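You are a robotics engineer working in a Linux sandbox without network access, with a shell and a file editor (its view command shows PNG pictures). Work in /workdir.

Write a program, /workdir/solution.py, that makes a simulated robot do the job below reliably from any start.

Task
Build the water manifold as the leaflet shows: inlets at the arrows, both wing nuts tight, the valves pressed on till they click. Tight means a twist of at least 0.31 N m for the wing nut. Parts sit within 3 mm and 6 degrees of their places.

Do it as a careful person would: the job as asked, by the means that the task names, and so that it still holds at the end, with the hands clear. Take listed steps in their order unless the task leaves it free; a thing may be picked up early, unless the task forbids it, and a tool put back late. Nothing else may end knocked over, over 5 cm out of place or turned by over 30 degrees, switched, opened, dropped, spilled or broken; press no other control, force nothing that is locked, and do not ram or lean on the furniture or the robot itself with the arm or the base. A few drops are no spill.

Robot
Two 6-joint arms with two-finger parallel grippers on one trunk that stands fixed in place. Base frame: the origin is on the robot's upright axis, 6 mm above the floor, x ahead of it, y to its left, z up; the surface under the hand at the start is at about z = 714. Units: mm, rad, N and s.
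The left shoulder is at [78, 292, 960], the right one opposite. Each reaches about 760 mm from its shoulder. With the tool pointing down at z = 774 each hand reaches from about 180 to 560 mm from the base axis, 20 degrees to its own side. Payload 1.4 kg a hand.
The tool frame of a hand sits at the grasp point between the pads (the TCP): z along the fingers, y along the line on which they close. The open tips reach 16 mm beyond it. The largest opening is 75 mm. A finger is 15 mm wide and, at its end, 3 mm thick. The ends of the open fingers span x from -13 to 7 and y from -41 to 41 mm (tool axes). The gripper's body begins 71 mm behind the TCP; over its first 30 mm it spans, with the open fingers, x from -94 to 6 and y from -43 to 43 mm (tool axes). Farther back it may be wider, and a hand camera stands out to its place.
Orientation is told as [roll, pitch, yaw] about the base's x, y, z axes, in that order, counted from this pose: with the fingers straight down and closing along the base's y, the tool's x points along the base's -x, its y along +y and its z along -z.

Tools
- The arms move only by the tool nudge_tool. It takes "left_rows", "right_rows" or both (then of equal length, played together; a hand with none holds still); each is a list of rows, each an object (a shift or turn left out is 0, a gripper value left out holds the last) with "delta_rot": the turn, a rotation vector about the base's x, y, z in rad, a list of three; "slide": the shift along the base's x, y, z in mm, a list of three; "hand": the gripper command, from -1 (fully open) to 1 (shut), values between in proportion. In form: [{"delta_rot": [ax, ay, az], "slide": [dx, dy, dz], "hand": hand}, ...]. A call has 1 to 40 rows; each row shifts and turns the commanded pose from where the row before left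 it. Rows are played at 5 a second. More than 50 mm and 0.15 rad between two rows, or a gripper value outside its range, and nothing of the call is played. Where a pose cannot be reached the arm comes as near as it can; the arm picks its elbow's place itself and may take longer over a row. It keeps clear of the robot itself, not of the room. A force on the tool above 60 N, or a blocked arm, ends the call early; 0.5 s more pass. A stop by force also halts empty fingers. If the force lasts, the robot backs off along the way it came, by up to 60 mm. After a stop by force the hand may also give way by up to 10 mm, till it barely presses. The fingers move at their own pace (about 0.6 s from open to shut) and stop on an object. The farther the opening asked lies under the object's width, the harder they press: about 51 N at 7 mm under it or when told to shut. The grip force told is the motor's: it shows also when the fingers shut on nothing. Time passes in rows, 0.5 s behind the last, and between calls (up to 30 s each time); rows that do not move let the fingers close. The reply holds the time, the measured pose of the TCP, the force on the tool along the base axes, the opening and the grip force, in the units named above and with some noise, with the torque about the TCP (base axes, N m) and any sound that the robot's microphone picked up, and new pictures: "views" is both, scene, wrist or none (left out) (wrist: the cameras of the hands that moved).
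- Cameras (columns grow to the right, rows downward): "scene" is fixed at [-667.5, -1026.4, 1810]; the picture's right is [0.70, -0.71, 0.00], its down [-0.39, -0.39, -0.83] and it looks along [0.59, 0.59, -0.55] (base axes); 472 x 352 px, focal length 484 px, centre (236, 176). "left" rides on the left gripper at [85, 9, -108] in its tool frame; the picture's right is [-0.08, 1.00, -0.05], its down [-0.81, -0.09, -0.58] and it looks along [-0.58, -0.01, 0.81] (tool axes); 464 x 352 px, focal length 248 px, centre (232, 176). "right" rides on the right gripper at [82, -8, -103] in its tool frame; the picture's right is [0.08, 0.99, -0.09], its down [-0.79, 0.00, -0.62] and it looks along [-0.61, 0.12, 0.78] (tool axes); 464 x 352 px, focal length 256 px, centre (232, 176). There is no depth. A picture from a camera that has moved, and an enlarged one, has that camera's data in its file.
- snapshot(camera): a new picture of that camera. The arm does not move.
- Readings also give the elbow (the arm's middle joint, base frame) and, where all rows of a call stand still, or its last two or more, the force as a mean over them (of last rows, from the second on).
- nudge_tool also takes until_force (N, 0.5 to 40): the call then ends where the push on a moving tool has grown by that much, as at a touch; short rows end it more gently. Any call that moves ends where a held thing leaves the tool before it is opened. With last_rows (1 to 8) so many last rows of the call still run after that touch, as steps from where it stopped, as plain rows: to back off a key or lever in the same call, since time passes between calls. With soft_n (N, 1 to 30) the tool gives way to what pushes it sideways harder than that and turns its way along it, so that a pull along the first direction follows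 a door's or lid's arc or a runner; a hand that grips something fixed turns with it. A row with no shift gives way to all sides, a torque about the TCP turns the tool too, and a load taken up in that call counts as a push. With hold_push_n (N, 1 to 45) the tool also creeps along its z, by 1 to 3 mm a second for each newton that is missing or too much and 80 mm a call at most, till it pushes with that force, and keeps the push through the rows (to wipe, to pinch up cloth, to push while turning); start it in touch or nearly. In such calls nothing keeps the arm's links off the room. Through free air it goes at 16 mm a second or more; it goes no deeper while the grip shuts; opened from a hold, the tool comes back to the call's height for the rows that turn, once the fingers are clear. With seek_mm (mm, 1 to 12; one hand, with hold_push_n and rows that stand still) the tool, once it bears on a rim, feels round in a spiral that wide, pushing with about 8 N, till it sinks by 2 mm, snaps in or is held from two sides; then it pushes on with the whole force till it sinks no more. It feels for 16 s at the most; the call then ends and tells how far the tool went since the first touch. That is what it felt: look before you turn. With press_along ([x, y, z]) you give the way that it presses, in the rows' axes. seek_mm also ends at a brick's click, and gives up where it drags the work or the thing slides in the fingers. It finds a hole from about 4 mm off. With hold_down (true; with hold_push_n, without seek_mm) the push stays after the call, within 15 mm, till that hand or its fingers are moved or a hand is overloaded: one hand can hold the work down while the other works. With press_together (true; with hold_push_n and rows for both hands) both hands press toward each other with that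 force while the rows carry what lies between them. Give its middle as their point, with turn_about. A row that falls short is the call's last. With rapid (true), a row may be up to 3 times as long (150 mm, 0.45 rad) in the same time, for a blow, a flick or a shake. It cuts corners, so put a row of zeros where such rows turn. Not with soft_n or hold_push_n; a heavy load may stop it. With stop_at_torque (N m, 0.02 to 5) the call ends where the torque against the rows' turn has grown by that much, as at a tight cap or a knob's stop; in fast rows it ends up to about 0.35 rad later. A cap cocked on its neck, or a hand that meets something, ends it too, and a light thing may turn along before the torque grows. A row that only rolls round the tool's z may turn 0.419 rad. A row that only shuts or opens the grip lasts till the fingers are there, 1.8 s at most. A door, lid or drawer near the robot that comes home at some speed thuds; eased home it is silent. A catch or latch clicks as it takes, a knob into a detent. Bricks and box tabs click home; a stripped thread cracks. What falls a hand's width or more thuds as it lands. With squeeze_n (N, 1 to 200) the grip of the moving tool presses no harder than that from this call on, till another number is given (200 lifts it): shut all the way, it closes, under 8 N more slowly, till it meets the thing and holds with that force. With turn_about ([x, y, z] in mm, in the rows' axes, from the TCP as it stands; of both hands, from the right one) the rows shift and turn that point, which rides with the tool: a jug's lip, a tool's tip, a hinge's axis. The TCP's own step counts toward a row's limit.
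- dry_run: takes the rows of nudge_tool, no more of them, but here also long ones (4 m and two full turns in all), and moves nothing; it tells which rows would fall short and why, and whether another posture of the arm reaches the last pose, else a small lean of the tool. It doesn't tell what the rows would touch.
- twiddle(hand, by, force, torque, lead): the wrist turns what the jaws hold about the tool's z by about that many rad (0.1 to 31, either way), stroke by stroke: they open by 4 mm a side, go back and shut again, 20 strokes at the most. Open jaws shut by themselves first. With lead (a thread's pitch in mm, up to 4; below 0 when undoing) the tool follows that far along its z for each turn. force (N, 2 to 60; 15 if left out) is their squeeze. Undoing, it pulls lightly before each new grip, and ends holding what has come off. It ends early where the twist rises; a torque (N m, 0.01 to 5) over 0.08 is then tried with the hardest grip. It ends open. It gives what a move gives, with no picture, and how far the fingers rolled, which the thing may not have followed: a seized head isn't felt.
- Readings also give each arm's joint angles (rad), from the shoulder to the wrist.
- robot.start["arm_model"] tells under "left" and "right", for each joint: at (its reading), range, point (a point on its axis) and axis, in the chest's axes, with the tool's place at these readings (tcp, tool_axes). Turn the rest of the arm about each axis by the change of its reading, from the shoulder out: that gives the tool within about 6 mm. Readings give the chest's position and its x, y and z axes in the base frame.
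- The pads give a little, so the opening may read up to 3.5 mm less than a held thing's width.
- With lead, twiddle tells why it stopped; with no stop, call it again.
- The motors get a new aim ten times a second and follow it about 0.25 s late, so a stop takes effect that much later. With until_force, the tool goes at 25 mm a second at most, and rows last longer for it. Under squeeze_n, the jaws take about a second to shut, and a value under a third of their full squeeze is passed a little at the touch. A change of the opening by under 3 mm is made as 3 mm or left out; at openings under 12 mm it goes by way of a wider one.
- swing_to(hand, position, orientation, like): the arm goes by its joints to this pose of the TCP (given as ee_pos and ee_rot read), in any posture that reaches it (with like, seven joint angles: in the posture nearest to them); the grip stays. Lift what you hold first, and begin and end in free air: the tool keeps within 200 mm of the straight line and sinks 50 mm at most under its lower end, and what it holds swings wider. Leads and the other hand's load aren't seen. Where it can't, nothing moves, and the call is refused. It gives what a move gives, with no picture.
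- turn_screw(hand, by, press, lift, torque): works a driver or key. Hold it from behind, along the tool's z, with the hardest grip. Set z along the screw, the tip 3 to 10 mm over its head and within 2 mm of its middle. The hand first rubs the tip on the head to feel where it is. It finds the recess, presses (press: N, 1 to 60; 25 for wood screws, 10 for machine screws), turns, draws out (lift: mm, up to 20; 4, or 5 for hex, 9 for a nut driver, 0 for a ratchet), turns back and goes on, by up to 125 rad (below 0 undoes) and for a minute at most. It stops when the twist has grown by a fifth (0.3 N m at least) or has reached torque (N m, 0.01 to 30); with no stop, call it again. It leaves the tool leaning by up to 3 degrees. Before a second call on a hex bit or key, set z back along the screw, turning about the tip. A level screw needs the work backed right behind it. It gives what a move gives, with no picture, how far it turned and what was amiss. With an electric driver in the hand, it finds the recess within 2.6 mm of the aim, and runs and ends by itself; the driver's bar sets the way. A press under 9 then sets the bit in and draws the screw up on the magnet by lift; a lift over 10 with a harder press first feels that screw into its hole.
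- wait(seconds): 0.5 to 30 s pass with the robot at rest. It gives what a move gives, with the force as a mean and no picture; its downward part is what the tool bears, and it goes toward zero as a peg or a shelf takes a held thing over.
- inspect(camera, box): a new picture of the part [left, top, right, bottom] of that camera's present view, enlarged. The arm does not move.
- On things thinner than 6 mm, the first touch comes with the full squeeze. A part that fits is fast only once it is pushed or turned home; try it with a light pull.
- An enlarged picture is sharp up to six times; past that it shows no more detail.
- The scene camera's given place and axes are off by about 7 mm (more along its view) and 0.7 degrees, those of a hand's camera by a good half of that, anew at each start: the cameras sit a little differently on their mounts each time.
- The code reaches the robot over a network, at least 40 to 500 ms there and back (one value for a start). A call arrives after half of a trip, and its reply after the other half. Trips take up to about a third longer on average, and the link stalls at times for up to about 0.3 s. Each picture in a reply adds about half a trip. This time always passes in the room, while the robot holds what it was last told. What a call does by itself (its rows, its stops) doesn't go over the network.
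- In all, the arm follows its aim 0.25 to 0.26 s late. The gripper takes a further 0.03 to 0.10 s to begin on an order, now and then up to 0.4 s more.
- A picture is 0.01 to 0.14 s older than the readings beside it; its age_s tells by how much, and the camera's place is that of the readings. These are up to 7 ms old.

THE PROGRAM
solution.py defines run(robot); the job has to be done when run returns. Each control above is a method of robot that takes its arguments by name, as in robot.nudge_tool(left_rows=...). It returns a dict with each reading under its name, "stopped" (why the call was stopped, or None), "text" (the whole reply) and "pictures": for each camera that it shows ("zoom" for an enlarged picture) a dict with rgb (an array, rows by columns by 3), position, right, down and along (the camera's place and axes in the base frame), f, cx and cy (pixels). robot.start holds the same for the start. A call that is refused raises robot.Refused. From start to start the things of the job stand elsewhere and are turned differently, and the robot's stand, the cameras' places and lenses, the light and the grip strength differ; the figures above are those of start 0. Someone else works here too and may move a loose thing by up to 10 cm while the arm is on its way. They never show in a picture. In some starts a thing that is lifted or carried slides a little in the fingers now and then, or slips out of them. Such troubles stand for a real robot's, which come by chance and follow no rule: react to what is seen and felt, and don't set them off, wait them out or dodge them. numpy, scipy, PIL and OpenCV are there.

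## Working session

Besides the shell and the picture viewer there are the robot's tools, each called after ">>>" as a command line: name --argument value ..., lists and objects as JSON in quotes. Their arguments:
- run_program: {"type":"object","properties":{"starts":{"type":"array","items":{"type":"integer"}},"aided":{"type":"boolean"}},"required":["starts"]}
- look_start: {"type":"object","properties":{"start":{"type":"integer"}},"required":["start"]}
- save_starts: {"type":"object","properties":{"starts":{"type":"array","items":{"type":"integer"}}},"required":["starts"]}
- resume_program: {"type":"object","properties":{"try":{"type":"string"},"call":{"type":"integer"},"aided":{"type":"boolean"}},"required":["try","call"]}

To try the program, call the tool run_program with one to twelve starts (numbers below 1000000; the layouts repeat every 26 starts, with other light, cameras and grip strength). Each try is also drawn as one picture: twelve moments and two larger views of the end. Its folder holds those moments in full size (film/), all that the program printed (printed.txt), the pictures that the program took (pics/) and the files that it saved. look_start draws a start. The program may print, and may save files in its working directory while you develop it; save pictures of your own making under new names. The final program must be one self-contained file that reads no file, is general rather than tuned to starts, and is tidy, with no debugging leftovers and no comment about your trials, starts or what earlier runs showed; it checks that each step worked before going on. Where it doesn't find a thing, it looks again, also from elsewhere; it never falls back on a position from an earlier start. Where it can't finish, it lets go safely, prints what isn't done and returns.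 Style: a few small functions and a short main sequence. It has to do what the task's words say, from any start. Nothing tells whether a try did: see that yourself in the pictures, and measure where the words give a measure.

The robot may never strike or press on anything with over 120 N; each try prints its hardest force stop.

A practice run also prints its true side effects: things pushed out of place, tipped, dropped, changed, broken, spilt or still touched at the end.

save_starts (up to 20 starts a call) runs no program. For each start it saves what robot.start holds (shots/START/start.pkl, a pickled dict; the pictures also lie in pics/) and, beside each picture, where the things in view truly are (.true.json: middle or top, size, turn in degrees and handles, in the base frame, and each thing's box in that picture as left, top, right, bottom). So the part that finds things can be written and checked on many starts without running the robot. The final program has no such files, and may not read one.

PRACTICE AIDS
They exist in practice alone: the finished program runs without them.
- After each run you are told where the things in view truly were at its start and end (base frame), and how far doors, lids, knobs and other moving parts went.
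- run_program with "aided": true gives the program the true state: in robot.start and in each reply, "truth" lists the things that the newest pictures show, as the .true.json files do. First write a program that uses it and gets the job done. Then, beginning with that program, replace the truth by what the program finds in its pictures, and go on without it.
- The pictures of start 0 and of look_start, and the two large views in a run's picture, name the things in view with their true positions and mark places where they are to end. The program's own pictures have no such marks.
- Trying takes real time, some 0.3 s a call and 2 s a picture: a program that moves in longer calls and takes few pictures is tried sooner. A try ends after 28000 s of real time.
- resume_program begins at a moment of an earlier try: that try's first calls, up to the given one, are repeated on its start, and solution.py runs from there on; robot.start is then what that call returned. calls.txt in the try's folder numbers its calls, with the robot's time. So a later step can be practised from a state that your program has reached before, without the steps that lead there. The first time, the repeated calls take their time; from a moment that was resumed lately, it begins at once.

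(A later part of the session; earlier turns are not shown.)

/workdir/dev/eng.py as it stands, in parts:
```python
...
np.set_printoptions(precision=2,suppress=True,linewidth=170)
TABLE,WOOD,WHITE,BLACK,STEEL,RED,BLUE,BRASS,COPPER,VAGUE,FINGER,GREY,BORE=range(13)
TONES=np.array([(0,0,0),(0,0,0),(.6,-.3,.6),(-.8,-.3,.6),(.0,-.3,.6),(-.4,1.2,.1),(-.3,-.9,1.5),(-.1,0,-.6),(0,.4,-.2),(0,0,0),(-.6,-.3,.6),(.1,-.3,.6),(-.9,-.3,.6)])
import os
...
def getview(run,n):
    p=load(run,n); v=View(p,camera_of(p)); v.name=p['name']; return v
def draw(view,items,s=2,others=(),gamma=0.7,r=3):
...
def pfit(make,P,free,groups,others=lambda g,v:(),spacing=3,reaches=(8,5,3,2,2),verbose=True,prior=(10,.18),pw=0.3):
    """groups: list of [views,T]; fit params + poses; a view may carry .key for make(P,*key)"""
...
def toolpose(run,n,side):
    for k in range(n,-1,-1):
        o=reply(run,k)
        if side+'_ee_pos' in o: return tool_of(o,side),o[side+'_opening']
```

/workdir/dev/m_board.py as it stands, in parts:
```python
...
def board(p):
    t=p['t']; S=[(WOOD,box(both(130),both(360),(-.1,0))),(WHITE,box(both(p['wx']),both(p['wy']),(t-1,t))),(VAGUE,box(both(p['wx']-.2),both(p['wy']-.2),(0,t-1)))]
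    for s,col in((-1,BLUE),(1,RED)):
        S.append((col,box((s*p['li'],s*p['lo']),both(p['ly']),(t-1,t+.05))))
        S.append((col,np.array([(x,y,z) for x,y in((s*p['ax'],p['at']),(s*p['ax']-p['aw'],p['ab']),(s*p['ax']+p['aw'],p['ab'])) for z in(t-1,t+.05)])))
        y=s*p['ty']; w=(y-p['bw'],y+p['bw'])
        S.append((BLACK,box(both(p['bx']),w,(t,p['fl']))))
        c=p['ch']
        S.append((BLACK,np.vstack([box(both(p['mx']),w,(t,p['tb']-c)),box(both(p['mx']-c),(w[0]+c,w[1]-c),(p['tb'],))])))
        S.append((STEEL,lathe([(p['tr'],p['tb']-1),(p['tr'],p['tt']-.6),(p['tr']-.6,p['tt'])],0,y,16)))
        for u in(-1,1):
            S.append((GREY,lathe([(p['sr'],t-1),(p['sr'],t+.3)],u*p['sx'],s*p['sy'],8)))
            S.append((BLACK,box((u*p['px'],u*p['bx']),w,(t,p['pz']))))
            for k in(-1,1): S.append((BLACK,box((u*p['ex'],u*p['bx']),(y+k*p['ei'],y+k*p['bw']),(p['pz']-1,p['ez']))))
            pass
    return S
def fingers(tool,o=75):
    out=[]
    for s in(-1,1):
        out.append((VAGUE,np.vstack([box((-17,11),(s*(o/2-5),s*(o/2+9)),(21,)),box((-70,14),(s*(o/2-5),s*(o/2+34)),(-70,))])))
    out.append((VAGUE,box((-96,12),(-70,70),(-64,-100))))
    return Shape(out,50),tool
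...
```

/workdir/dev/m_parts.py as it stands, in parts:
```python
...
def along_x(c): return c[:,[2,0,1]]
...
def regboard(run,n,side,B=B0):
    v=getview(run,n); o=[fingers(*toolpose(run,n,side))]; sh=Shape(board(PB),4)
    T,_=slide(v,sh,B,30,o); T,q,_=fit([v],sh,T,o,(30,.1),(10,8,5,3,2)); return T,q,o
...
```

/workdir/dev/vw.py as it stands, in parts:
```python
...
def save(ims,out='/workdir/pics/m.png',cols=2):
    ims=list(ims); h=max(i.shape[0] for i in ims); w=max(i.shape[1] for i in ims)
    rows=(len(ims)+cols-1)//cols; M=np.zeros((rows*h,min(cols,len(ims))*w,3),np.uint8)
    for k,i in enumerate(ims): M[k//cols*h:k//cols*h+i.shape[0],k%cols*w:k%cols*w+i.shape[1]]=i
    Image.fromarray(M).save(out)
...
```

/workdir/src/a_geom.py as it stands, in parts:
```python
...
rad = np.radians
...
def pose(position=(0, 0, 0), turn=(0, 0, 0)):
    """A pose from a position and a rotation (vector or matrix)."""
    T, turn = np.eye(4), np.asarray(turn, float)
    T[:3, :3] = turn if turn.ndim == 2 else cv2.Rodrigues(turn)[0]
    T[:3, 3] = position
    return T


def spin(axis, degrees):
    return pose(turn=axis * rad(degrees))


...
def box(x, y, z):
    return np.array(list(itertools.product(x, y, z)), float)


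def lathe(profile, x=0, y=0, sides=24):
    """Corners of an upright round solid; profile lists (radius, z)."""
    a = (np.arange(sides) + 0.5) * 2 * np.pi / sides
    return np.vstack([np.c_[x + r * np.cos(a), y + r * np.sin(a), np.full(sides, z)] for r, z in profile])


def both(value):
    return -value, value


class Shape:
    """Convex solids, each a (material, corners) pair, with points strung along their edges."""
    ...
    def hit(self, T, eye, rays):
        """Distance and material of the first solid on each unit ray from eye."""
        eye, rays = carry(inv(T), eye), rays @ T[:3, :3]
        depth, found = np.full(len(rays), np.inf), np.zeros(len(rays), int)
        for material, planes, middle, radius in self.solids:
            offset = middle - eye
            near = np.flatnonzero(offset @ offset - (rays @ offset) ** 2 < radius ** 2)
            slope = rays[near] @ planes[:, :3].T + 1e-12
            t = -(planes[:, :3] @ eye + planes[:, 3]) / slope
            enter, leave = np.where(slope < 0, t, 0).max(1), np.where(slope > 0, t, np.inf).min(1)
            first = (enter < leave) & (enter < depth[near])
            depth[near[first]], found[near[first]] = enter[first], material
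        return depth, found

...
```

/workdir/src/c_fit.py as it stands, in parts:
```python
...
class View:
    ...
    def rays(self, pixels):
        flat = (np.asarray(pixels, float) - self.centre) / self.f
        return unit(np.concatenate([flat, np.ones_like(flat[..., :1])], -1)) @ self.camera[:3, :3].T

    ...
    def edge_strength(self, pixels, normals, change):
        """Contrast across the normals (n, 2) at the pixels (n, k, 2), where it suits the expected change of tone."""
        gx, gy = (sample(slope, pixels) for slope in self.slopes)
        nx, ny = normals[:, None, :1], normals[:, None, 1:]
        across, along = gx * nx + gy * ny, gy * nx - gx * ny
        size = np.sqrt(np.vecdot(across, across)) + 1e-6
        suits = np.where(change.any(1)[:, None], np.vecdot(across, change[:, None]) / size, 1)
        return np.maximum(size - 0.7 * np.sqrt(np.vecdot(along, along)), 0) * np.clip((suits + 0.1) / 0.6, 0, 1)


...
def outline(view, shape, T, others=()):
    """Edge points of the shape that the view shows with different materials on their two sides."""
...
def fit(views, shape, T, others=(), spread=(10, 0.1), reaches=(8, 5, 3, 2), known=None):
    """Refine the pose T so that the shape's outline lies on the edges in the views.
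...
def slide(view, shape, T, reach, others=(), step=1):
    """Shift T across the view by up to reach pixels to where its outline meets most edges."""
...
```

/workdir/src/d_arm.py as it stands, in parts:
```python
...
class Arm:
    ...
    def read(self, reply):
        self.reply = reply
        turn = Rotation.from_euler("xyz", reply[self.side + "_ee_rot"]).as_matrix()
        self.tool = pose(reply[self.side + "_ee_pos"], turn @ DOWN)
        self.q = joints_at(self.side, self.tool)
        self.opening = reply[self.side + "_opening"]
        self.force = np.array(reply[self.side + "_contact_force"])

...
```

View /workdir/pics/m.png

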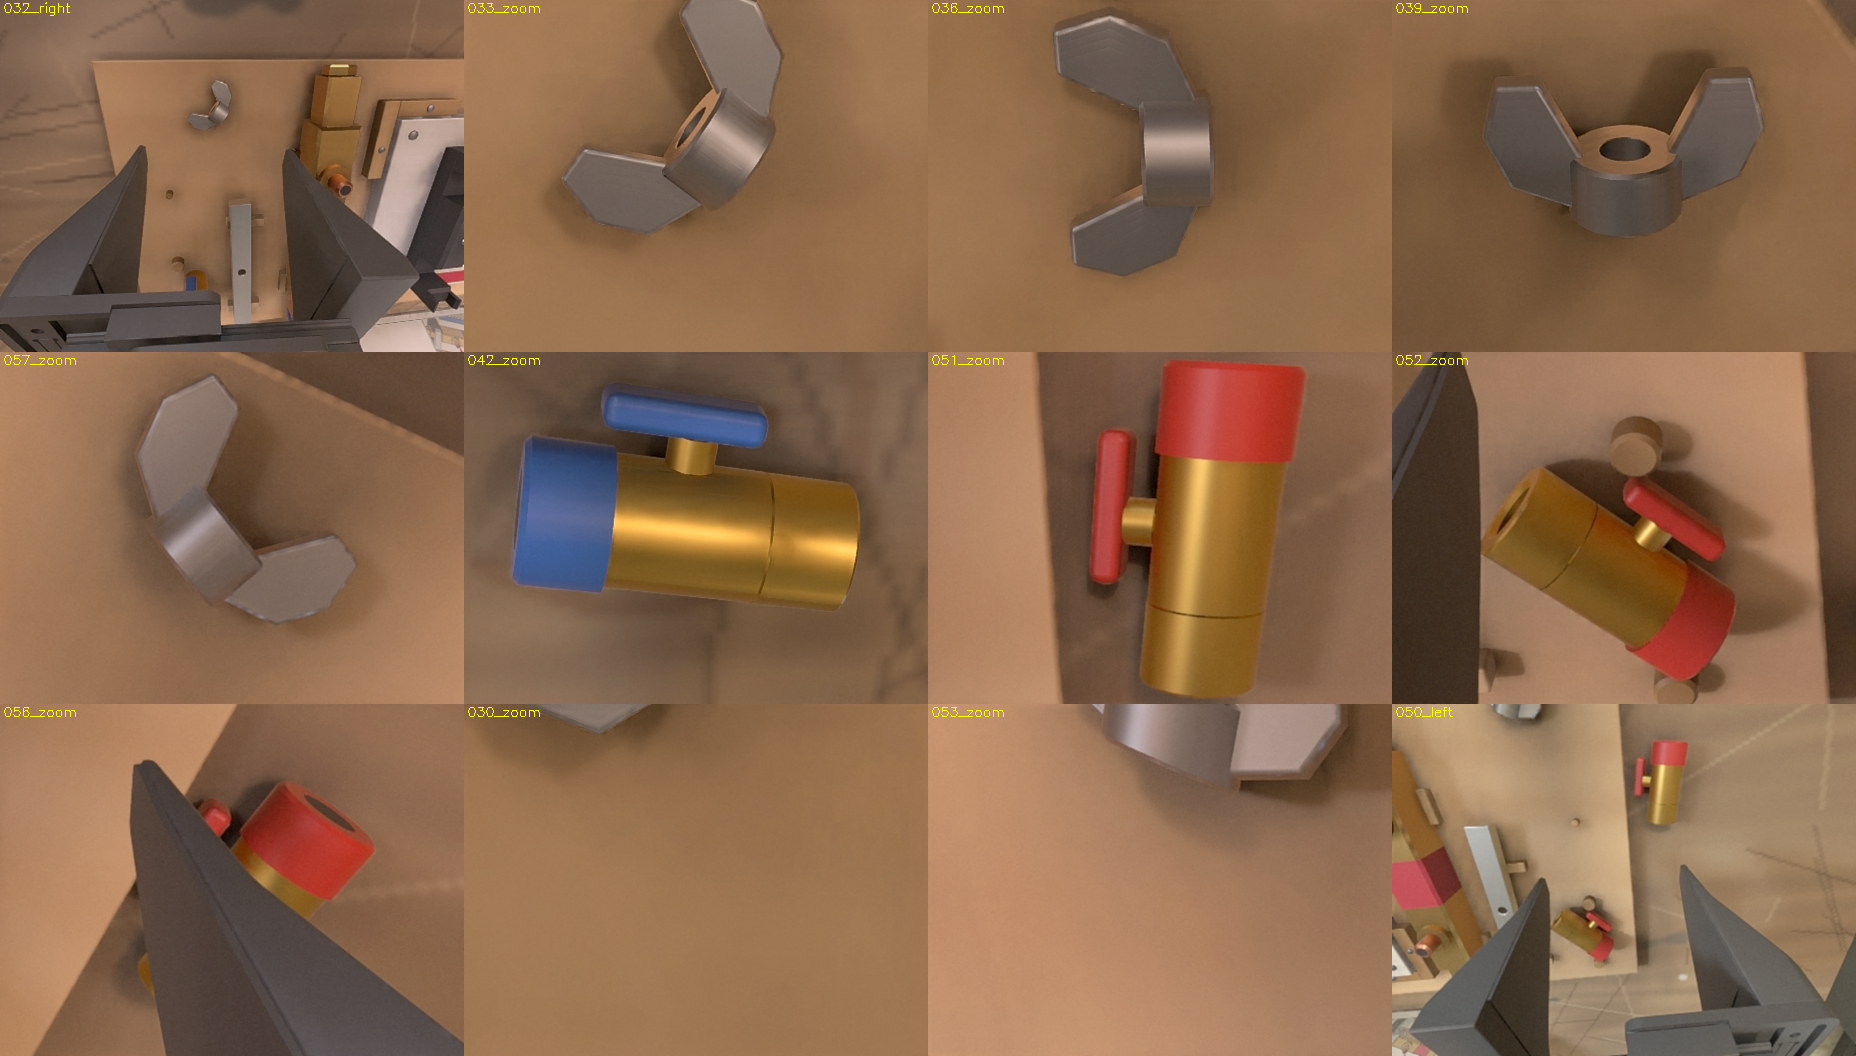

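```bash
cd /workdir; python3 - <<'E'
s=open('src/a_geom.py').read()
old=s[s.index("            enter, leave = np.where"):s.index("        return depth, found")]
new='''            entry = np.where(slope < 0, t, 0)
            enter, leave = entry.max(1), np.where(slope > 0, t, np.inf).min(1)
            first = (enter < leave) & (enter < depth[near])
            near = near[first]
            depth[near], found[near] = enter[first], material
            if material == STEEL:
                normals = planes[entry[first].argmax(1), :3]
                mirrored = rays[near] - 2 * np.vecdot(rays[near], normals)[:, None] * normals
                found[near[mirrored @ T[2, :3] < 0]] = WOOD
'''
s=s.replace(old,new).replace('''"""Distance and material of the first solid on each unit ray from eye."""''','''"""Distance and material of the first solid on each unit ray from eye; steel may mirror the wood."""''')
open('src/a_geom.py','w').write(s)
s=open('src/c_fit.py').read()
s=s.replace("suits = np.where(change.any(1)[:, None], np.vecdot(across, change[:, None]) / size, 1)","suits = np.vecdot(across, change[:, None]) / size")
open('src/c_fit.py','w').write(s)
s=open('dev/eng.py').read()
s=s.replace("TABLE,WOOD,WHITE","WOOD,WHITE").replace("range(13)","range(12)").replace("np.array([(0,0,0),(0,0,0),(.6","np.array([(0,0,0),(.6")
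open('dev/eng.py','w').write(s)
s=open('dev/m_board.py').read()
s=s.replace("(STEEL,lathe([(p['tr']","(GREY,lathe([(p['tr']")
open('dev/m_board.py','w').write(s)
E
cd dev; cat > m_small.py <<'E'
from m_parts import *
PN=dict(hr=7.5,hh=9,br=3.1,t=1.5,r0=6.5,z0=9,r1=11,z1=19,r2=16,z2=19,r3=18,z3=12,r4=14.5,z4=5,r5=7,z5=1.5)
def nut(p):
    S=[(STEEL,lathe([(p['hr'],0),(p['hr'],p['hh'])])),(BORE,lathe([(p['br'],-.05),(p['br'],p['hh']+.05)]))]
    for s in(-1,1): S.append((STEEL,np.array([(s*p['r%d'%i],y,p['z%d'%i]) for i in range(6) for y in both(p['t'])])))
    return S
PV=dict(r=11,cz=40,cr=12,H=54,cc=1,dr=7,br=6.2,sr=3.5,sz=27,h0=16.5,h1=21.5,hw=5,ha=15,hb=41,hc=1.3,bc=.6)
def valve(p,col=BLUE):
    c=p['hc']
    return [(BRASS,lathe([(p['r']-p['bc'],0),(p['r'],p['bc']),(p['r'],p['cz'])])),(col,lathe([(p['cr'],p['cz']),(p['cr'],p['H']-p['cc']),(p['cr']-p['cc'],p['H'])])),
      (BORE,lathe([(p['dr'],p['H']-1),(p['dr'],p['H']+.05)])),(BORE,lathe([(p['br'],-.05),(p['br'],1)])),
      (BRASS,along_x(lathe([(p['sr'],5),(p['sr'],p['h0'])],0,p['sz'],12))),
      (col,np.vstack([box((p['h0'],p['h1']),both(p['hw']-c),(p['ha']+c,p['hb']-c)),box((p['h0']+c,p['h1']-c),both(p['hw']),(p['ha']+c,p['hb']-c)),box((p['h0']+c,p['h1']-c),both(p['hw']-c),(p['ha'],p['hb']))]))]
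PS=dict(l=68,w=8,h=10,r=3.5)
def strap(p): return [(STEEL,box(both(p['l']),both(p['w']),(0,p['h']))),(WOOD,lathe([(p['r'],p['h']-1),(p['r'],p['h']+.05)]))]
def hunt(v,sh,c,mid,stances,o,reach=12,step=3):
    H=[]
    for S in stances:
        for yaw in range(0,360,15):
            T=pose(c)@spin(Z,yaw)@S@pose(-np.array(mid)); H.append(slide(v,sh,T,reach,o,step))
    H.sort(key=lambda h:-h[1]); R=[fit([v],sh,T,o,(5,.3),(10,6,4,2))[:2] for T,s in H[:5]]; R.sort(key=lambda h:-h[1]); return R[0]
def centre(v,px,z):
    e=v.camera[:3,3]; d=v.rays(px); return e+d*(z-e[2])/d[2]
if __name__=='__main__':
    G=[];sh=Shape(nut(PN),1)
    for n,px in((33,(225,130)),(36,(220,145)),(39,(232,150)),(57,(232,165))):
        v=getview('006',n); T,q=hunt(v,sh,centre(v,px,736),(0,0,9.5),[spin(X,90)@spin(Z,a) for a in(-18,0,18)],[],24,4); print(q,T[:3,3],T[2,:3]); G.append([[v],T])
    P=pfit(nut,PN,[k for k in PN if k not in('r3',)],G,spacing=.7,reaches=(10,8,6,4,3,2)); sh=Shape(nut(P),.7)
    for g in G: print(g[1][:3,3],g[1][2,:3])
    ims=[draw(g[0][0],[(sh,g[1])],1) for g in G]
    G=[];O=[]
    for n,px,z,col,side,st in((42,(222,180),724,BLUE,'right',0),(51,(290,175),724,RED,'left',0),(52,(215,225),739,RED,'left',0),(29,(232,180),756,BLUE,'right',1)):
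        v=getview('006',n); v.key=(col,); sh=Shape(valve(PV,col),1.5); o=[fingers(*toolpose('006',n,side))]
        T,q=hunt(v,sh,centre(v,px,z),(0,0,27),[np.eye(4)] if st else [spin(Y,-88)@spin(Z,a) for a in(-105,105)],o,24,4); print(q,T[:3,3],T[2,:3]); G.append([[v],T]); O.append(o)
    P=pfit(valve,PV,[k for k in PV if k not in('H',)],G,lambda g,v:O[g],spacing=1,reaches=(10,8,6,4,3,2))
    for g in G: print(g[1][:3,3],g[1][2,:3])
    ims+=[draw(g[0][0],[(Shape(valve(P,*g[0][0].key),1),g[1])],1,o) for g,o in zip(G,O)]
    G=[];O=[];sh=Shape(strap(PS),2)
    for run,ns in(('010',(3,5,6,7)),('010',(10,)),('006',(24,27,28)),('006',(32,))):
        T,q,o=regboard(run,ns[0],'right'); T=T@pose((37,-266,8),Z*rad(1)); vs=[getview(run,n) for n in ns]
        T,_=slide(vs[0],sh,T,20,o); T,q,_=fit(vs[:1],sh,T,o,(5,.05)); print(q); G.append([vs,T]);O.append(o)
    P=pfit(strap,PS,['w','r'],G,lambda g,v:O[g],spacing=1,reaches=(6,4,3,2))
    ims+=[draw(G[i][0][k],[(Shape(strap(P),1.5),G[i][1])],1,O[i]) for i,k in((0,2),(1,0),(2,1),(2,2))]
    save(ims,cols=4)
E
time python3 m_small.py
```

```text
0.6931840671678413 [ 316.12 -314.55  738.19] [0.03 1.   0.02]
0.6530078903519125 [ 319.39 -313.66  734.59] [0.02 1.   0.02]
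0.5785108201645415 [ 320.6  -316.89  736.  ] [-0.05  1.    0.02]
0.4969441605773474 [296.67 257.83 733.88] [-0.06  1.   -0.04]
hr=7.31(0.14), hh=8.89(0.05), br=3.57(0.06), t=2.86(0.16), r0=5.81(0.05), z0=9.45(0.10), r1=10.64(0.05), z1=19.29(0.09), r2=16.00(0.06), z2=19.32(0.10), z3=12.41(0.10), r4=15.00(0.08), z4=5.31(0.14), r5=13.95(0.61), z5=5.00(0.20) | inl 0.74 med 0.26
[ 316.39 -314.38  735.92] [0.02 1.   0.01]
[ 319.9  -313.76  732.17] [0.03 1.   0.02]
[ 320.89 -316.59  735.57] [-0.02  1.    0.01]
[295.32 255.52 738.74] [-0.08  1.   -0.05]
0.6926864460340381 [ 586.35 -321.95  723.71] [0.03 1.   0.04]
0.8294903782167985 [367.45 356.79 731.36] [-0.15  0.99 -0.01]
0.68696102912821 [445.75 264.86 744.53] [-0.33  0.94  0.1 ]
0.7612700354455503 [ 471.36 -338.98  729.69] [-0.02 -0.02  1.  ]
r=10.82(0.02), cz=39.98(0.03), cr=11.89(0.03), cc=1.05(0.06), dr=6.39(0.03), br=6.20(1.83), sr=3.67(0.06), sz=28.19(0.08), h0=16.48(0.05), h1=21.97(0.08), hw=1.68(0.13), ha=17.22(0.12), hb=42.87(0.07), hc=1.20(0.10), bc=0.09(0.08) | inl 0.88 med 0.22
[ 586.42 -322.28  723.53] [-0.06  1.    0.06]
[367.43 356.94 731.12] [-0.19  0.98 -0.01]
[440.17 266.01 750.65] [-0.15  0.99  0.05]
[ 470.67 -338.95  730.95] [-0.01 -0.02  1.  ]
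1.0
0.9987797880711403
0.9945845313276236
1.0
w=7.93(0.04), r=3.78(0.04) | inl 0.99 med 0.10
real	0m5.131s
user	0m5.119s
sys	0m0.199s
```

View /workdir/pics/m.png

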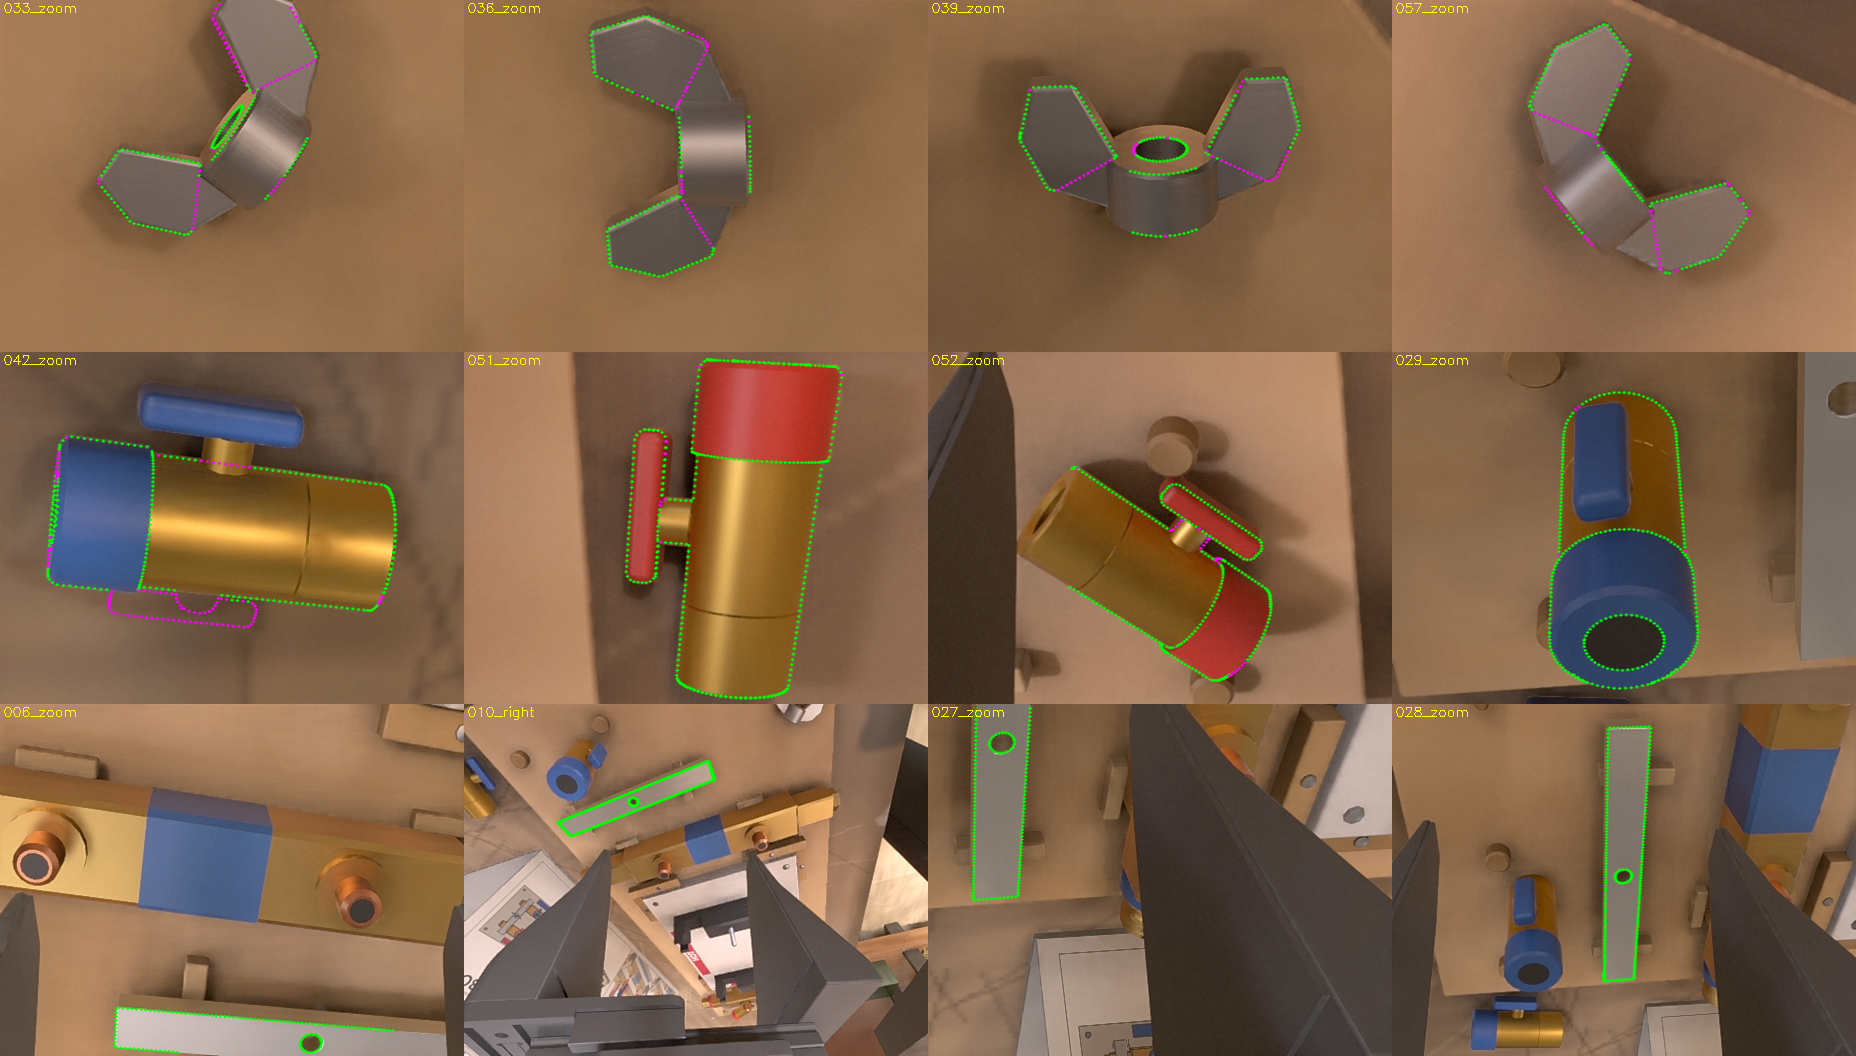

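```bash
cd /workdir/dev; python3 - <<'E'
s=open('m_small.py').read()
s=s.replace("t=1.5,r0=6.5,z0=9,r1=11,z1=19,r2=16,z2=19,r3=18,z3=12,r4=14.5,z4=5,r5=7,z5=1.5","t=1.5,r0=6,z0=9.2,r1=10.7,z1=19,r2=16,z2=19,r3=18,z3=12.3,r4=14.8,z4=5.2,r5=6,z5=1")
s=s.replace("if k not in('r3',)]","if k not in('r3','r5','t','z2')]").replace("reaches=(10,8,6,4,3,2)); sh","reaches=(6,4,3,2)); sh")
s=s.replace("sz=27,h0=16.5,h1=21.5,hw=5,ha=15,hb=41","sz=28,h0=16.5,h1=22,hw=5,ha=17.2,hb=42.9").replace("dr=7,","dr=6.4,")
s=s.replace("for s in H[:5]","").replace("for T,s in H[:5]]; R.sort(key=lambda h:-h[1])","for T,s in H[:12]]; R.sort(key=lambda h:-(h[1]-.4)*len(outline(v,sh,h[0],o)[0]))").replace("range(0,360,15)","range(0,360,6)").replace(",o,24,4)",",o,42,3)")
s=s[:s.index("    G=[];O=[];sh=Shape(strap")]+"    save(ims,cols=4)\n"
open('m_small.py','w').write(s)
E
time python3 m_small.py
```

```text
0.8232711732237862 [ 316.18 -314.51  738.06] [0.02 1.   0.01]
0.8020034151929992 [ 319.44 -313.69  734.54] [0.02 1.   0.01]
0.6484622565320243 [ 320.54 -316.66  735.51] [-0.06  1.    0.06]
0.6198447710326397 [295.12 255.7  738.07] [-0.12  0.99  0.  ]
hr=7.41(0.04), hh=8.80(0.03), br=3.55(0.05), r0=5.10(0.80), z0=7.22(1.63), r1=10.65(0.06), z1=18.73(0.07), r2=16.01(0.05), z3=11.85(0.09), r4=14.94(0.08), z4=4.90(0.06), z5=0.98(0.06) | inl 0.74 med 0.35
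[ 316.3  -314.71  737.4 ] [0.05 1.   0.02]
[ 319.58 -314.09  733.81] [0.03 1.   0.01]
[ 320.51 -316.93  736.48] [-0.01  1.    0.  ]
[294.99 256.01 737.62] [-0.16  0.99  0.02]
0.784198405080309 [ 586.84 -321.95  723.17] [-0.32 -0.95  0.04]
0.8140797801309377 [367.52 357.06 731.36] [-0.33  0.94 -0.01]
0.8487062048701697 [445.26 264.82 745.08] [-0.33  0.94  0.1 ]
0.8693108131400845 [ 471.35 -338.97  729.79] [0.02 0.02 1.  ]
r=10.80(0.02), cz=39.98(0.03), cr=11.90(0.02), cc=1.00(0.06), dr=6.42(0.03), br=6.20(1.83), sr=3.75(0.05), sz=28.04(0.06), h0=16.26(0.05), h1=21.80(0.05), hw=4.31(0.03), ha=17.39(0.07), hb=42.73(0.05), hc=1.04(0.07), bc=0.45(0.09) | inl 0.91 med 0.23
[ 586.16 -321.96  723.78] [-0.32 -0.95  0.04]
[367.47 356.85 731.58] [-0.32  0.95 -0.01]
[440.53 265.99 750.32] [-0.3   0.95  0.05]
[ 470.54 -338.98  730.73] [0.02 0.02 1.  ]
real	0m10.785s
user	0m10.308s
sys	0m1.442s
```

```bash
cd /workdir && ls -la . src dev && cat mk.sh && cat src/a_geom.py src/c_fit.py
```

```text
.:
total 56
drwxr-xr-x  8 agent agent  4096 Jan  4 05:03 .
drwxr-xr-x 22 root  root   4096 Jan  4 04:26 ..
drwxr-xr-x  3 agent agent  4096 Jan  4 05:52 dev
-rwxr-xr-x  1 agent agent   101 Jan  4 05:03 mk.sh
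-rw-r--r--  1 agent agent   652 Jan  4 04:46 mont.py
drwxr-xr-x  2 agent agent  4096 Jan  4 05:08 pics
drwxr-xr-x 18 agent agent  4096 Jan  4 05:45 runs
drwxr-xr-x 34 agent agent  4096 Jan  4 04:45 shots
-rw-r--r--  1 agent agent 11352 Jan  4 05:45 solution.py
drwxr-xr-x  2 agent agent  4096 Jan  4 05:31 src
drwxr-xr-x  3 agent agent  4096 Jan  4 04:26 start0
-rw-r--r--  1 agent agent  1237 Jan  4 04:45 truth.py

dev:
total 54972
drwxr-xr-x 3 agent agent     4096 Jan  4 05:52 .
drwxr-xr-x 8 agent agent     4096 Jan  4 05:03 ..
drwxr-xr-x 2 agent agent     4096 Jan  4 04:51 __pycache__
-rw-r--r-- 1 agent agent     1231 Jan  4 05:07 an10.py
-rw-r--r-- 1 agent agent      953 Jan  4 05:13 an11.py
-rw-r--r-- 1 agent agent      830 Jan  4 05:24 an12.py
-rw-r--r-- 1 agent agent     2256 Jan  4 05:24 an13.py
-rw-r--r-- 1 agent agent     3217 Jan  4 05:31 an14.py
-rw-r--r-- 1 agent agent      383 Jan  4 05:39 an15.py
-rw-r--r-- 1 agent agent      861 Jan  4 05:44 an16.py
-rw-r--r-- 1 agent agent      970 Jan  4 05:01 an7.py
-rw-r--r-- 1 agent agent     1524 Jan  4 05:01 an8.py
-rw-r--r-- 1 agent agent     1412 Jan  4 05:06 an9.py
-rw-r--r-- 1 agent agent     2265 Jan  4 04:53 ba0.py
-rw-r--r-- 1 agent agent     3232 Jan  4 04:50 base.py
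-rw-r--r-- 1 agent agent    10689 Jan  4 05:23 board2.pkl
-rw-r--r-- 1 agent agent     1171 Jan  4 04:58 boardT.pkl
-rw-r--r-- 1 agent agent 54985170 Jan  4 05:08 cal.pkl
-rw-r--r-- 1 agent agent   115359 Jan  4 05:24 cal2.pkl
-rw-r--r-- 1 agent agent   980888 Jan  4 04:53 cams0.pkl
-rw-r--r-- 1 agent agent     4423 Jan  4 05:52 eng.py
-rw-r--r-- 1 agent agent     9722 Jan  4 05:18 fT.pkl
-rw-r--r-- 1 agent agent    77699 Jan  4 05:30 hist.pkl
-rw-r--r-- 1 agent agent     2760 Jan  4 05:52 m_board.py
-rw-r--r-- 1 agent agent     2003 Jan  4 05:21 m_finger.py
-rw-r--r-- 1 agent agent     2190 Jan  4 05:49 m_parts.py
-rw-r--r-- 1 agent agent     2939 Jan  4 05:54 m_small.py
-rw-r--r-- 1 agent agent      878 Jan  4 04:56 tri.py
-rw-r--r-- 1 agent agent     1557 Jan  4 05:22 vw.py

src:
total 48
drwxr-xr-x 2 agent agent 4096 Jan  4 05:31 .
drwxr-xr-x 8 agent agent 4096 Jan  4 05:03 ..
-rw-r--r-- 1 agent agent 4644 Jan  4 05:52 a_geom.py
-rw-r--r-- 1 agent agent 6788 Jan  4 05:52 c_fit.py
-rw-r--r-- 1 agent agent 5956 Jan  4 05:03 d_arm.py
-rw-r--r-- 1 agent agent 1642 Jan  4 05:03 x_cal.py
-rw-r--r-- 1 agent agent 1071 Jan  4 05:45 x_dither.py
-rw-r--r-- 1 agent agent 1643 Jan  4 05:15 x_pics.py
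-rw-r--r-- 1 agent agent  846 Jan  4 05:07 x_pulse.py
#!/bin/bash
# usage: mk.sh parts...  -> solution.py
cd /workdir/src; cat "$@" > /workdir/solution.py
import itertools

import cv2
import numpy as np
from scipy.spatial import ConvexHull
from scipy.spatial.transform import Rotation

X, Y, Z = np.eye(3)
rad = np.radians


# ---------------------------------------------------------------- poses (4 x 4 matrices, mm)

def unit(v):
    return v / np.maximum(np.linalg.norm(v, axis=-1, keepdims=True), 1e-12)


def pose(position=(0, 0, 0), turn=(0, 0, 0)):
    """A pose from a position and a rotation (vector or matrix)."""
    T, turn = np.eye(4), np.asarray(turn, float)
    T[:3, :3] = turn if turn.ndim == 2 else cv2.Rodrigues(turn)[0]
    T[:3, 3] = position
    return T


def spin(axis, degrees):
    return pose(turn=axis * rad(degrees))


def inv(T):
    return pose(-T[:3, 3] @ T[:3, :3], T[:3, :3].T)


def carry(T, points):
    return np.asarray(points, float) @ T[:3, :3].T + T[:3, 3]


def moved(T, step):
    """T shifted by step[:3] and turned about its own origin by step[3:], in the outer axes."""
    return pose(T[:3, 3] + step[:3], pose(turn=step[3:])[:3, :3] @ T[:3, :3])


def between(A, B):
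    """The step that moves A to B."""
    return np.r_[B[:3, 3] - A[:3, 3], Rotation.from_matrix(B[:3, :3] @ A[:3, :3].T).as_rotvec()]


def gap(A, B):
    """Distance (mm) and angle (degrees) between two poses."""
    step = between(A, B)
    return np.linalg.norm(step[:3]), np.degrees(np.linalg.norm(step[3:]))


# ---------------------------------------------------------------- shapes made of convex solids

def box(x, y, z):
    return np.array(list(itertools.product(x, y, z)), float)


def lathe(profile, x=0, y=0, sides=24):
    """Corners of an upright round solid; profile lists (radius, z)."""
    a = (np.arange(sides) + 0.5) * 2 * np.pi / sides
    return np.vstack([np.c_[x + r * np.cos(a), y + r * np.sin(a), np.full(sides, z)] for r, z in profile])


def both(value):
    return -value, value


class Shape:
    """Convex solids, each a (material, corners) pair, with points strung along their edges."""

    def __init__(self, solids, spacing):
        self.solids, samples = [], []
        for material, corners in solids:
            hull = ConvexHull(corners)
            planes = hull.equations[np.unique(hull.equations.round(4) + 0.0, axis=0, return_index=True)[1]]
            middle = (corners.min(0) + corners.max(0)) / 2
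            self.solids.append((material, planes, middle, np.linalg.norm(corners - middle, axis=1).max()))
            for face, k in itertools.product(range(len(hull.simplices)), range(3)):
                other = hull.neighbors[face, k]
                n1, n2 = hull.equations[face, :3], hull.equations[other, :3]
                if other > face and n1 @ n2 < 0.9999:
                    a, b = corners[np.delete(hull.simplices[face], k)]
                    count = int(np.linalg.norm(b - a) / spacing) + 1
                    samples += [np.r_[a + (b - a) * (i + 0.5) / count, unit(b - a), n1, n2] for i in range(count)]
        self.points, self.tangents, self.face1, self.face2 = np.split(np.array(samples), 4, axis=1)

    def hit(self, T, eye, rays):
        """Distance and material of the first solid on each unit ray from eye; steel may mirror the wood."""
        eye, rays = carry(inv(T), eye), rays @ T[:3, :3]
        depth, found = np.full(len(rays), np.inf), np.zeros(len(rays), int)
        for material, planes, middle, radius in self.solids:
            offset = middle - eye
            near = np.flatnonzero(offset @ offset - (rays @ offset) ** 2 < radius ** 2)
            slope = rays[near] @ planes[:, :3].T + 1e-12
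            t = -(planes[:, :3] @ eye + planes[:, 3]) / slope
            entry = np.where(slope < 0, t, 0)
            enter, leave = entry.max(1), np.where(slope > 0, t, np.inf).min(1)
            first = (enter < leave) & (enter < depth[near])
            near = near[first]
            depth[near], found[near] = enter[first], material
            if material == STEEL:
                normals = planes[entry[first].argmax(1), :3]
                mirrored = rays[near] - 2 * np.vecdot(rays[near], normals)[:, None] * normals
                found[near[mirrored @ T[2, :3] < 0]] = WOOD
        return depth, found

    def clearance(self, T, points):
        """Distance of each point from the shape, below zero inside; underrated beyond edges."""
        points = carry(inv(T), points)
        out = np.full(len(points), 30.0)
        for _, planes, middle, radius in self.solids:
            near = np.flatnonzero(((points - middle) ** 2).sum(1) < (radius + 30) ** 2)
            out[near] = np.minimum(out[near], (points[near] @ planes[:, :3].T + planes[:, 3]).max(1))
        return out


# ---------------------------------------------------------------- fitting shapes to pictures

class View:
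    """A picture with its camera's pose and its colour gradients."""

    def __init__(self, picture, camera):
        self.rgb, self.camera = picture["rgb"], camera
        self.f, self.centre = picture["f"], np.array([picture["cx"], picture["cy"]]) - 0.5
        self.size = np.array(self.rgb.shape[1::-1])
        smooth = cv2.GaussianBlur(self.rgb.astype(np.float32) + 25, (0, 0), 0.8)
        self.tones = cv2.transform(np.log(smooth), TONE_AXES)
        smooth = smooth ** GAM
        around = cv2.blur(cv2.blur(smooth, (21, 21)), (21, 21)) * GAM
        self.slopes = [cv2.transform(cv2.Sobel(smooth, -1, dx, 1 - dx, scale=1 / 8) / around, TONE_AXES)
                       for dx in (1, 0)]

    def project(self, points):
        local = carry(inv(self.camera), points)
        return self.centre + self.f * local[..., :2] / np.maximum(local[..., 2:], 1)

    def rays(self, pixels):
        flat = (np.asarray(pixels, float) - self.centre) / self.f
        return unit(np.concatenate([flat, np.ones_like(flat[..., :1])], -1)) @ self.camera[:3, :3].T

    def shows(self, pixels, margin=3):
        return ((pixels > margin) & (pixels < self.size - 1 - margin)).all(-1)

    def edge_strength(self, pixels, normals, change):
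        """Contrast across the normals (n, 2) at the pixels (n, k, 2), where it suits the expected change of tone."""
        gx, gy = (sample(slope, pixels) for slope in self.slopes)
        nx, ny = normals[:, None, :1], normals[:, None, 1:]
        across, along = gx * nx + gy * ny, gy * nx - gx * ny
        size = np.sqrt(np.vecdot(across, across)) + 1e-6
        suits = np.vecdot(across, change[:, None]) / size
        return np.maximum(size - 0.7 * np.sqrt(np.vecdot(along, along)), 0) * np.clip((suits + 0.1) / 0.6, 0, 1)


def sample(image, pixels):
    return cv2.remap(image, pixels.astype(np.float32), None, cv2.INTER_LINEAR)


def first_hit(scene, eye, rays):
    depths, materials = zip(*[shape.hit(T, eye, rays) for shape, T in scene])
    return np.min(depths, 0), np.choose(np.argmin(depths, 0), materials)


def outline(view, shape, T, others=()):
    """Edge points of the shape that the view shows with different materials on their two sides."""
    eye, scene = view.camera[:3, 3], [(shape, T), *others]
    sight = carry(inv(T), eye) - shape.points
    front1, front2 = (shape.face1 * sight).sum(1) > 0, (shape.face2 * sight).sum(1) > 0
    crease = front1 & front2 & ((shape.face1 * shape.face2).sum(1) < 0.8)
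    index = np.flatnonzero((front1 != front2) | crease)
    index = index[view.shows(view.project(carry(T, shape.points[index])))]
    points = carry(T, shape.points[index])
    pixels, distance = view.project(points), np.linalg.norm(points - eye, axis=1)
    along = view.project(points + 0.1 * shape.tangents[index] @ T[:3, :3].T) - pixels
    normals = unit(along[:, ::-1] * [1, -1])
    depth, material = first_hit(scene, eye, view.rays(np.vstack([pixels + k * normals for k in (-1.2, 0, 1.2)])))
    depth, material = depth.reshape(3, -1), material.reshape(3, -1)
    keep = (material[0] != material[2]) & (depth[1] > distance - 0.6) & (depth.min(0) > distance - 12)
    keep &= (material != VAGUE).all(0) & (np.linalg.norm(along, axis=1) > 0.02 * view.f / distance)
    return index[keep], pixels[keep], normals[keep], unit(TONES[material[2, keep]] - TONES[material[0, keep]])


def nearest_edges(view, pixels, normals, change, reach):
    """Offset along each normal to the most likely edge, and how far that edge can be trusted."""
    steps = np.arange(-np.ceil(reach) - 1, np.ceil(reach) + 2)
    strength = view.edge_strength(pixels[:, None] + steps[:, None] * normals[:, None], normals, change)
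    inner = strength[:, 1:-1]
    peaks = np.where((inner >= strength[:, :-2]) & (inner >= strength[:, 2:]), inner, 0)
    rows, best = np.arange(len(pixels)), np.argmax(np.sqrt(peaks) * np.exp(-0.5 * (steps[1:-1] / reach) ** 2), 1)
    a, b, c = (strength[rows, best + k] for k in range(3))
    offset = steps[best + 1] + np.clip(0.5 * (a - c) / np.minimum(a - 2 * b + c, -1e-6), -0.5, 0.5)
    return offset, np.clip((peaks[rows, best] - 0.012) / 0.05, 0, 1)


def fit(views, shape, T, others=(), spread=(10, 0.1), reaches=(8, 5, 3, 2), known=None):
    """Refine the pose T so that the shape's outline lies on the edges in the views.

    Returns the pose, the share of the outline that met an edge, and the pose's information matrix.
    """
    start = T
    known = np.diag(np.repeat(np.array(spread, float) ** -2, 3)) if known is None else known
    for reach in reaches:
        found = []
        for view in views:
            index, pixels, normals, change = outline(view, shape, T, others)
            if len(index):
                offset, trust = nearest_edges(view, pixels, normals, change, reach)
                found.append((view, shape.points[index], normals, (pixels * normals).sum(1) + offset, trust))
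        if not found:
            return T, 0.0, known
        trust = np.concatenate([f[4] for f in found])
        for scale in (reach, reach / 2, reach / 3, reach / 3):
            error, jacobian = map(np.concatenate, zip(*[edge_errors(T, *f[:4]) for f in found]))
            weight = 0.2 * trust / (1 + (error / scale) ** 2) ** 2
            information = jacobian.T * weight @ jacobian + known
            T = moved(T, np.linalg.solve(information, jacobian.T * weight @ error + known @ between(T, start)))
    return T, float(np.mean(np.sqrt(trust) * (np.abs(error) < 1.2))), information


def edge_errors(T, view, points, normals, seen):
    """Pixel errors across the edges, and how a step of the pose T changes them."""
    points = carry(T, points)
    local = carry(inv(view.camera), points)
    flat = (local[:, :2] / local[:, 2:] * normals).sum(1)
    slope = np.c_[normals, -flat] * view.f / local[:, 2:] @ view.camera[:3, :3].T
    return seen - view.f * flat - normals @ view.centre, np.c_[slope, np.cross(points - T[:3, 3], slope)]


def slide(view, shape, T, reach, others=(), step=1):
    """Shift T across the view by up to reach pixels to where its outline meets most edges."""
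    index, pixels, normals, change = outline(view, shape, T, others)
    if len(index) < 10:
        return T, 0.0
    every = len(index) // 300 + 1
    shifts = np.mgrid[-reach:reach + 1:step, -reach:reach + 1:step].reshape(2, -1).T
    strength = view.edge_strength(pixels[::every, None] + shifts, normals[::every], change[::every])
    score = np.sqrt(np.minimum(strength, 0.1) / 0.1).mean(0)
    depth = carry(inv(view.camera), carry(T, shape.points[index]))[:, 2].mean()
    return pose(view.camera[:3, :2] @ shifts[score.argmax()] * depth / view.f) @ T, float(score.max())
```

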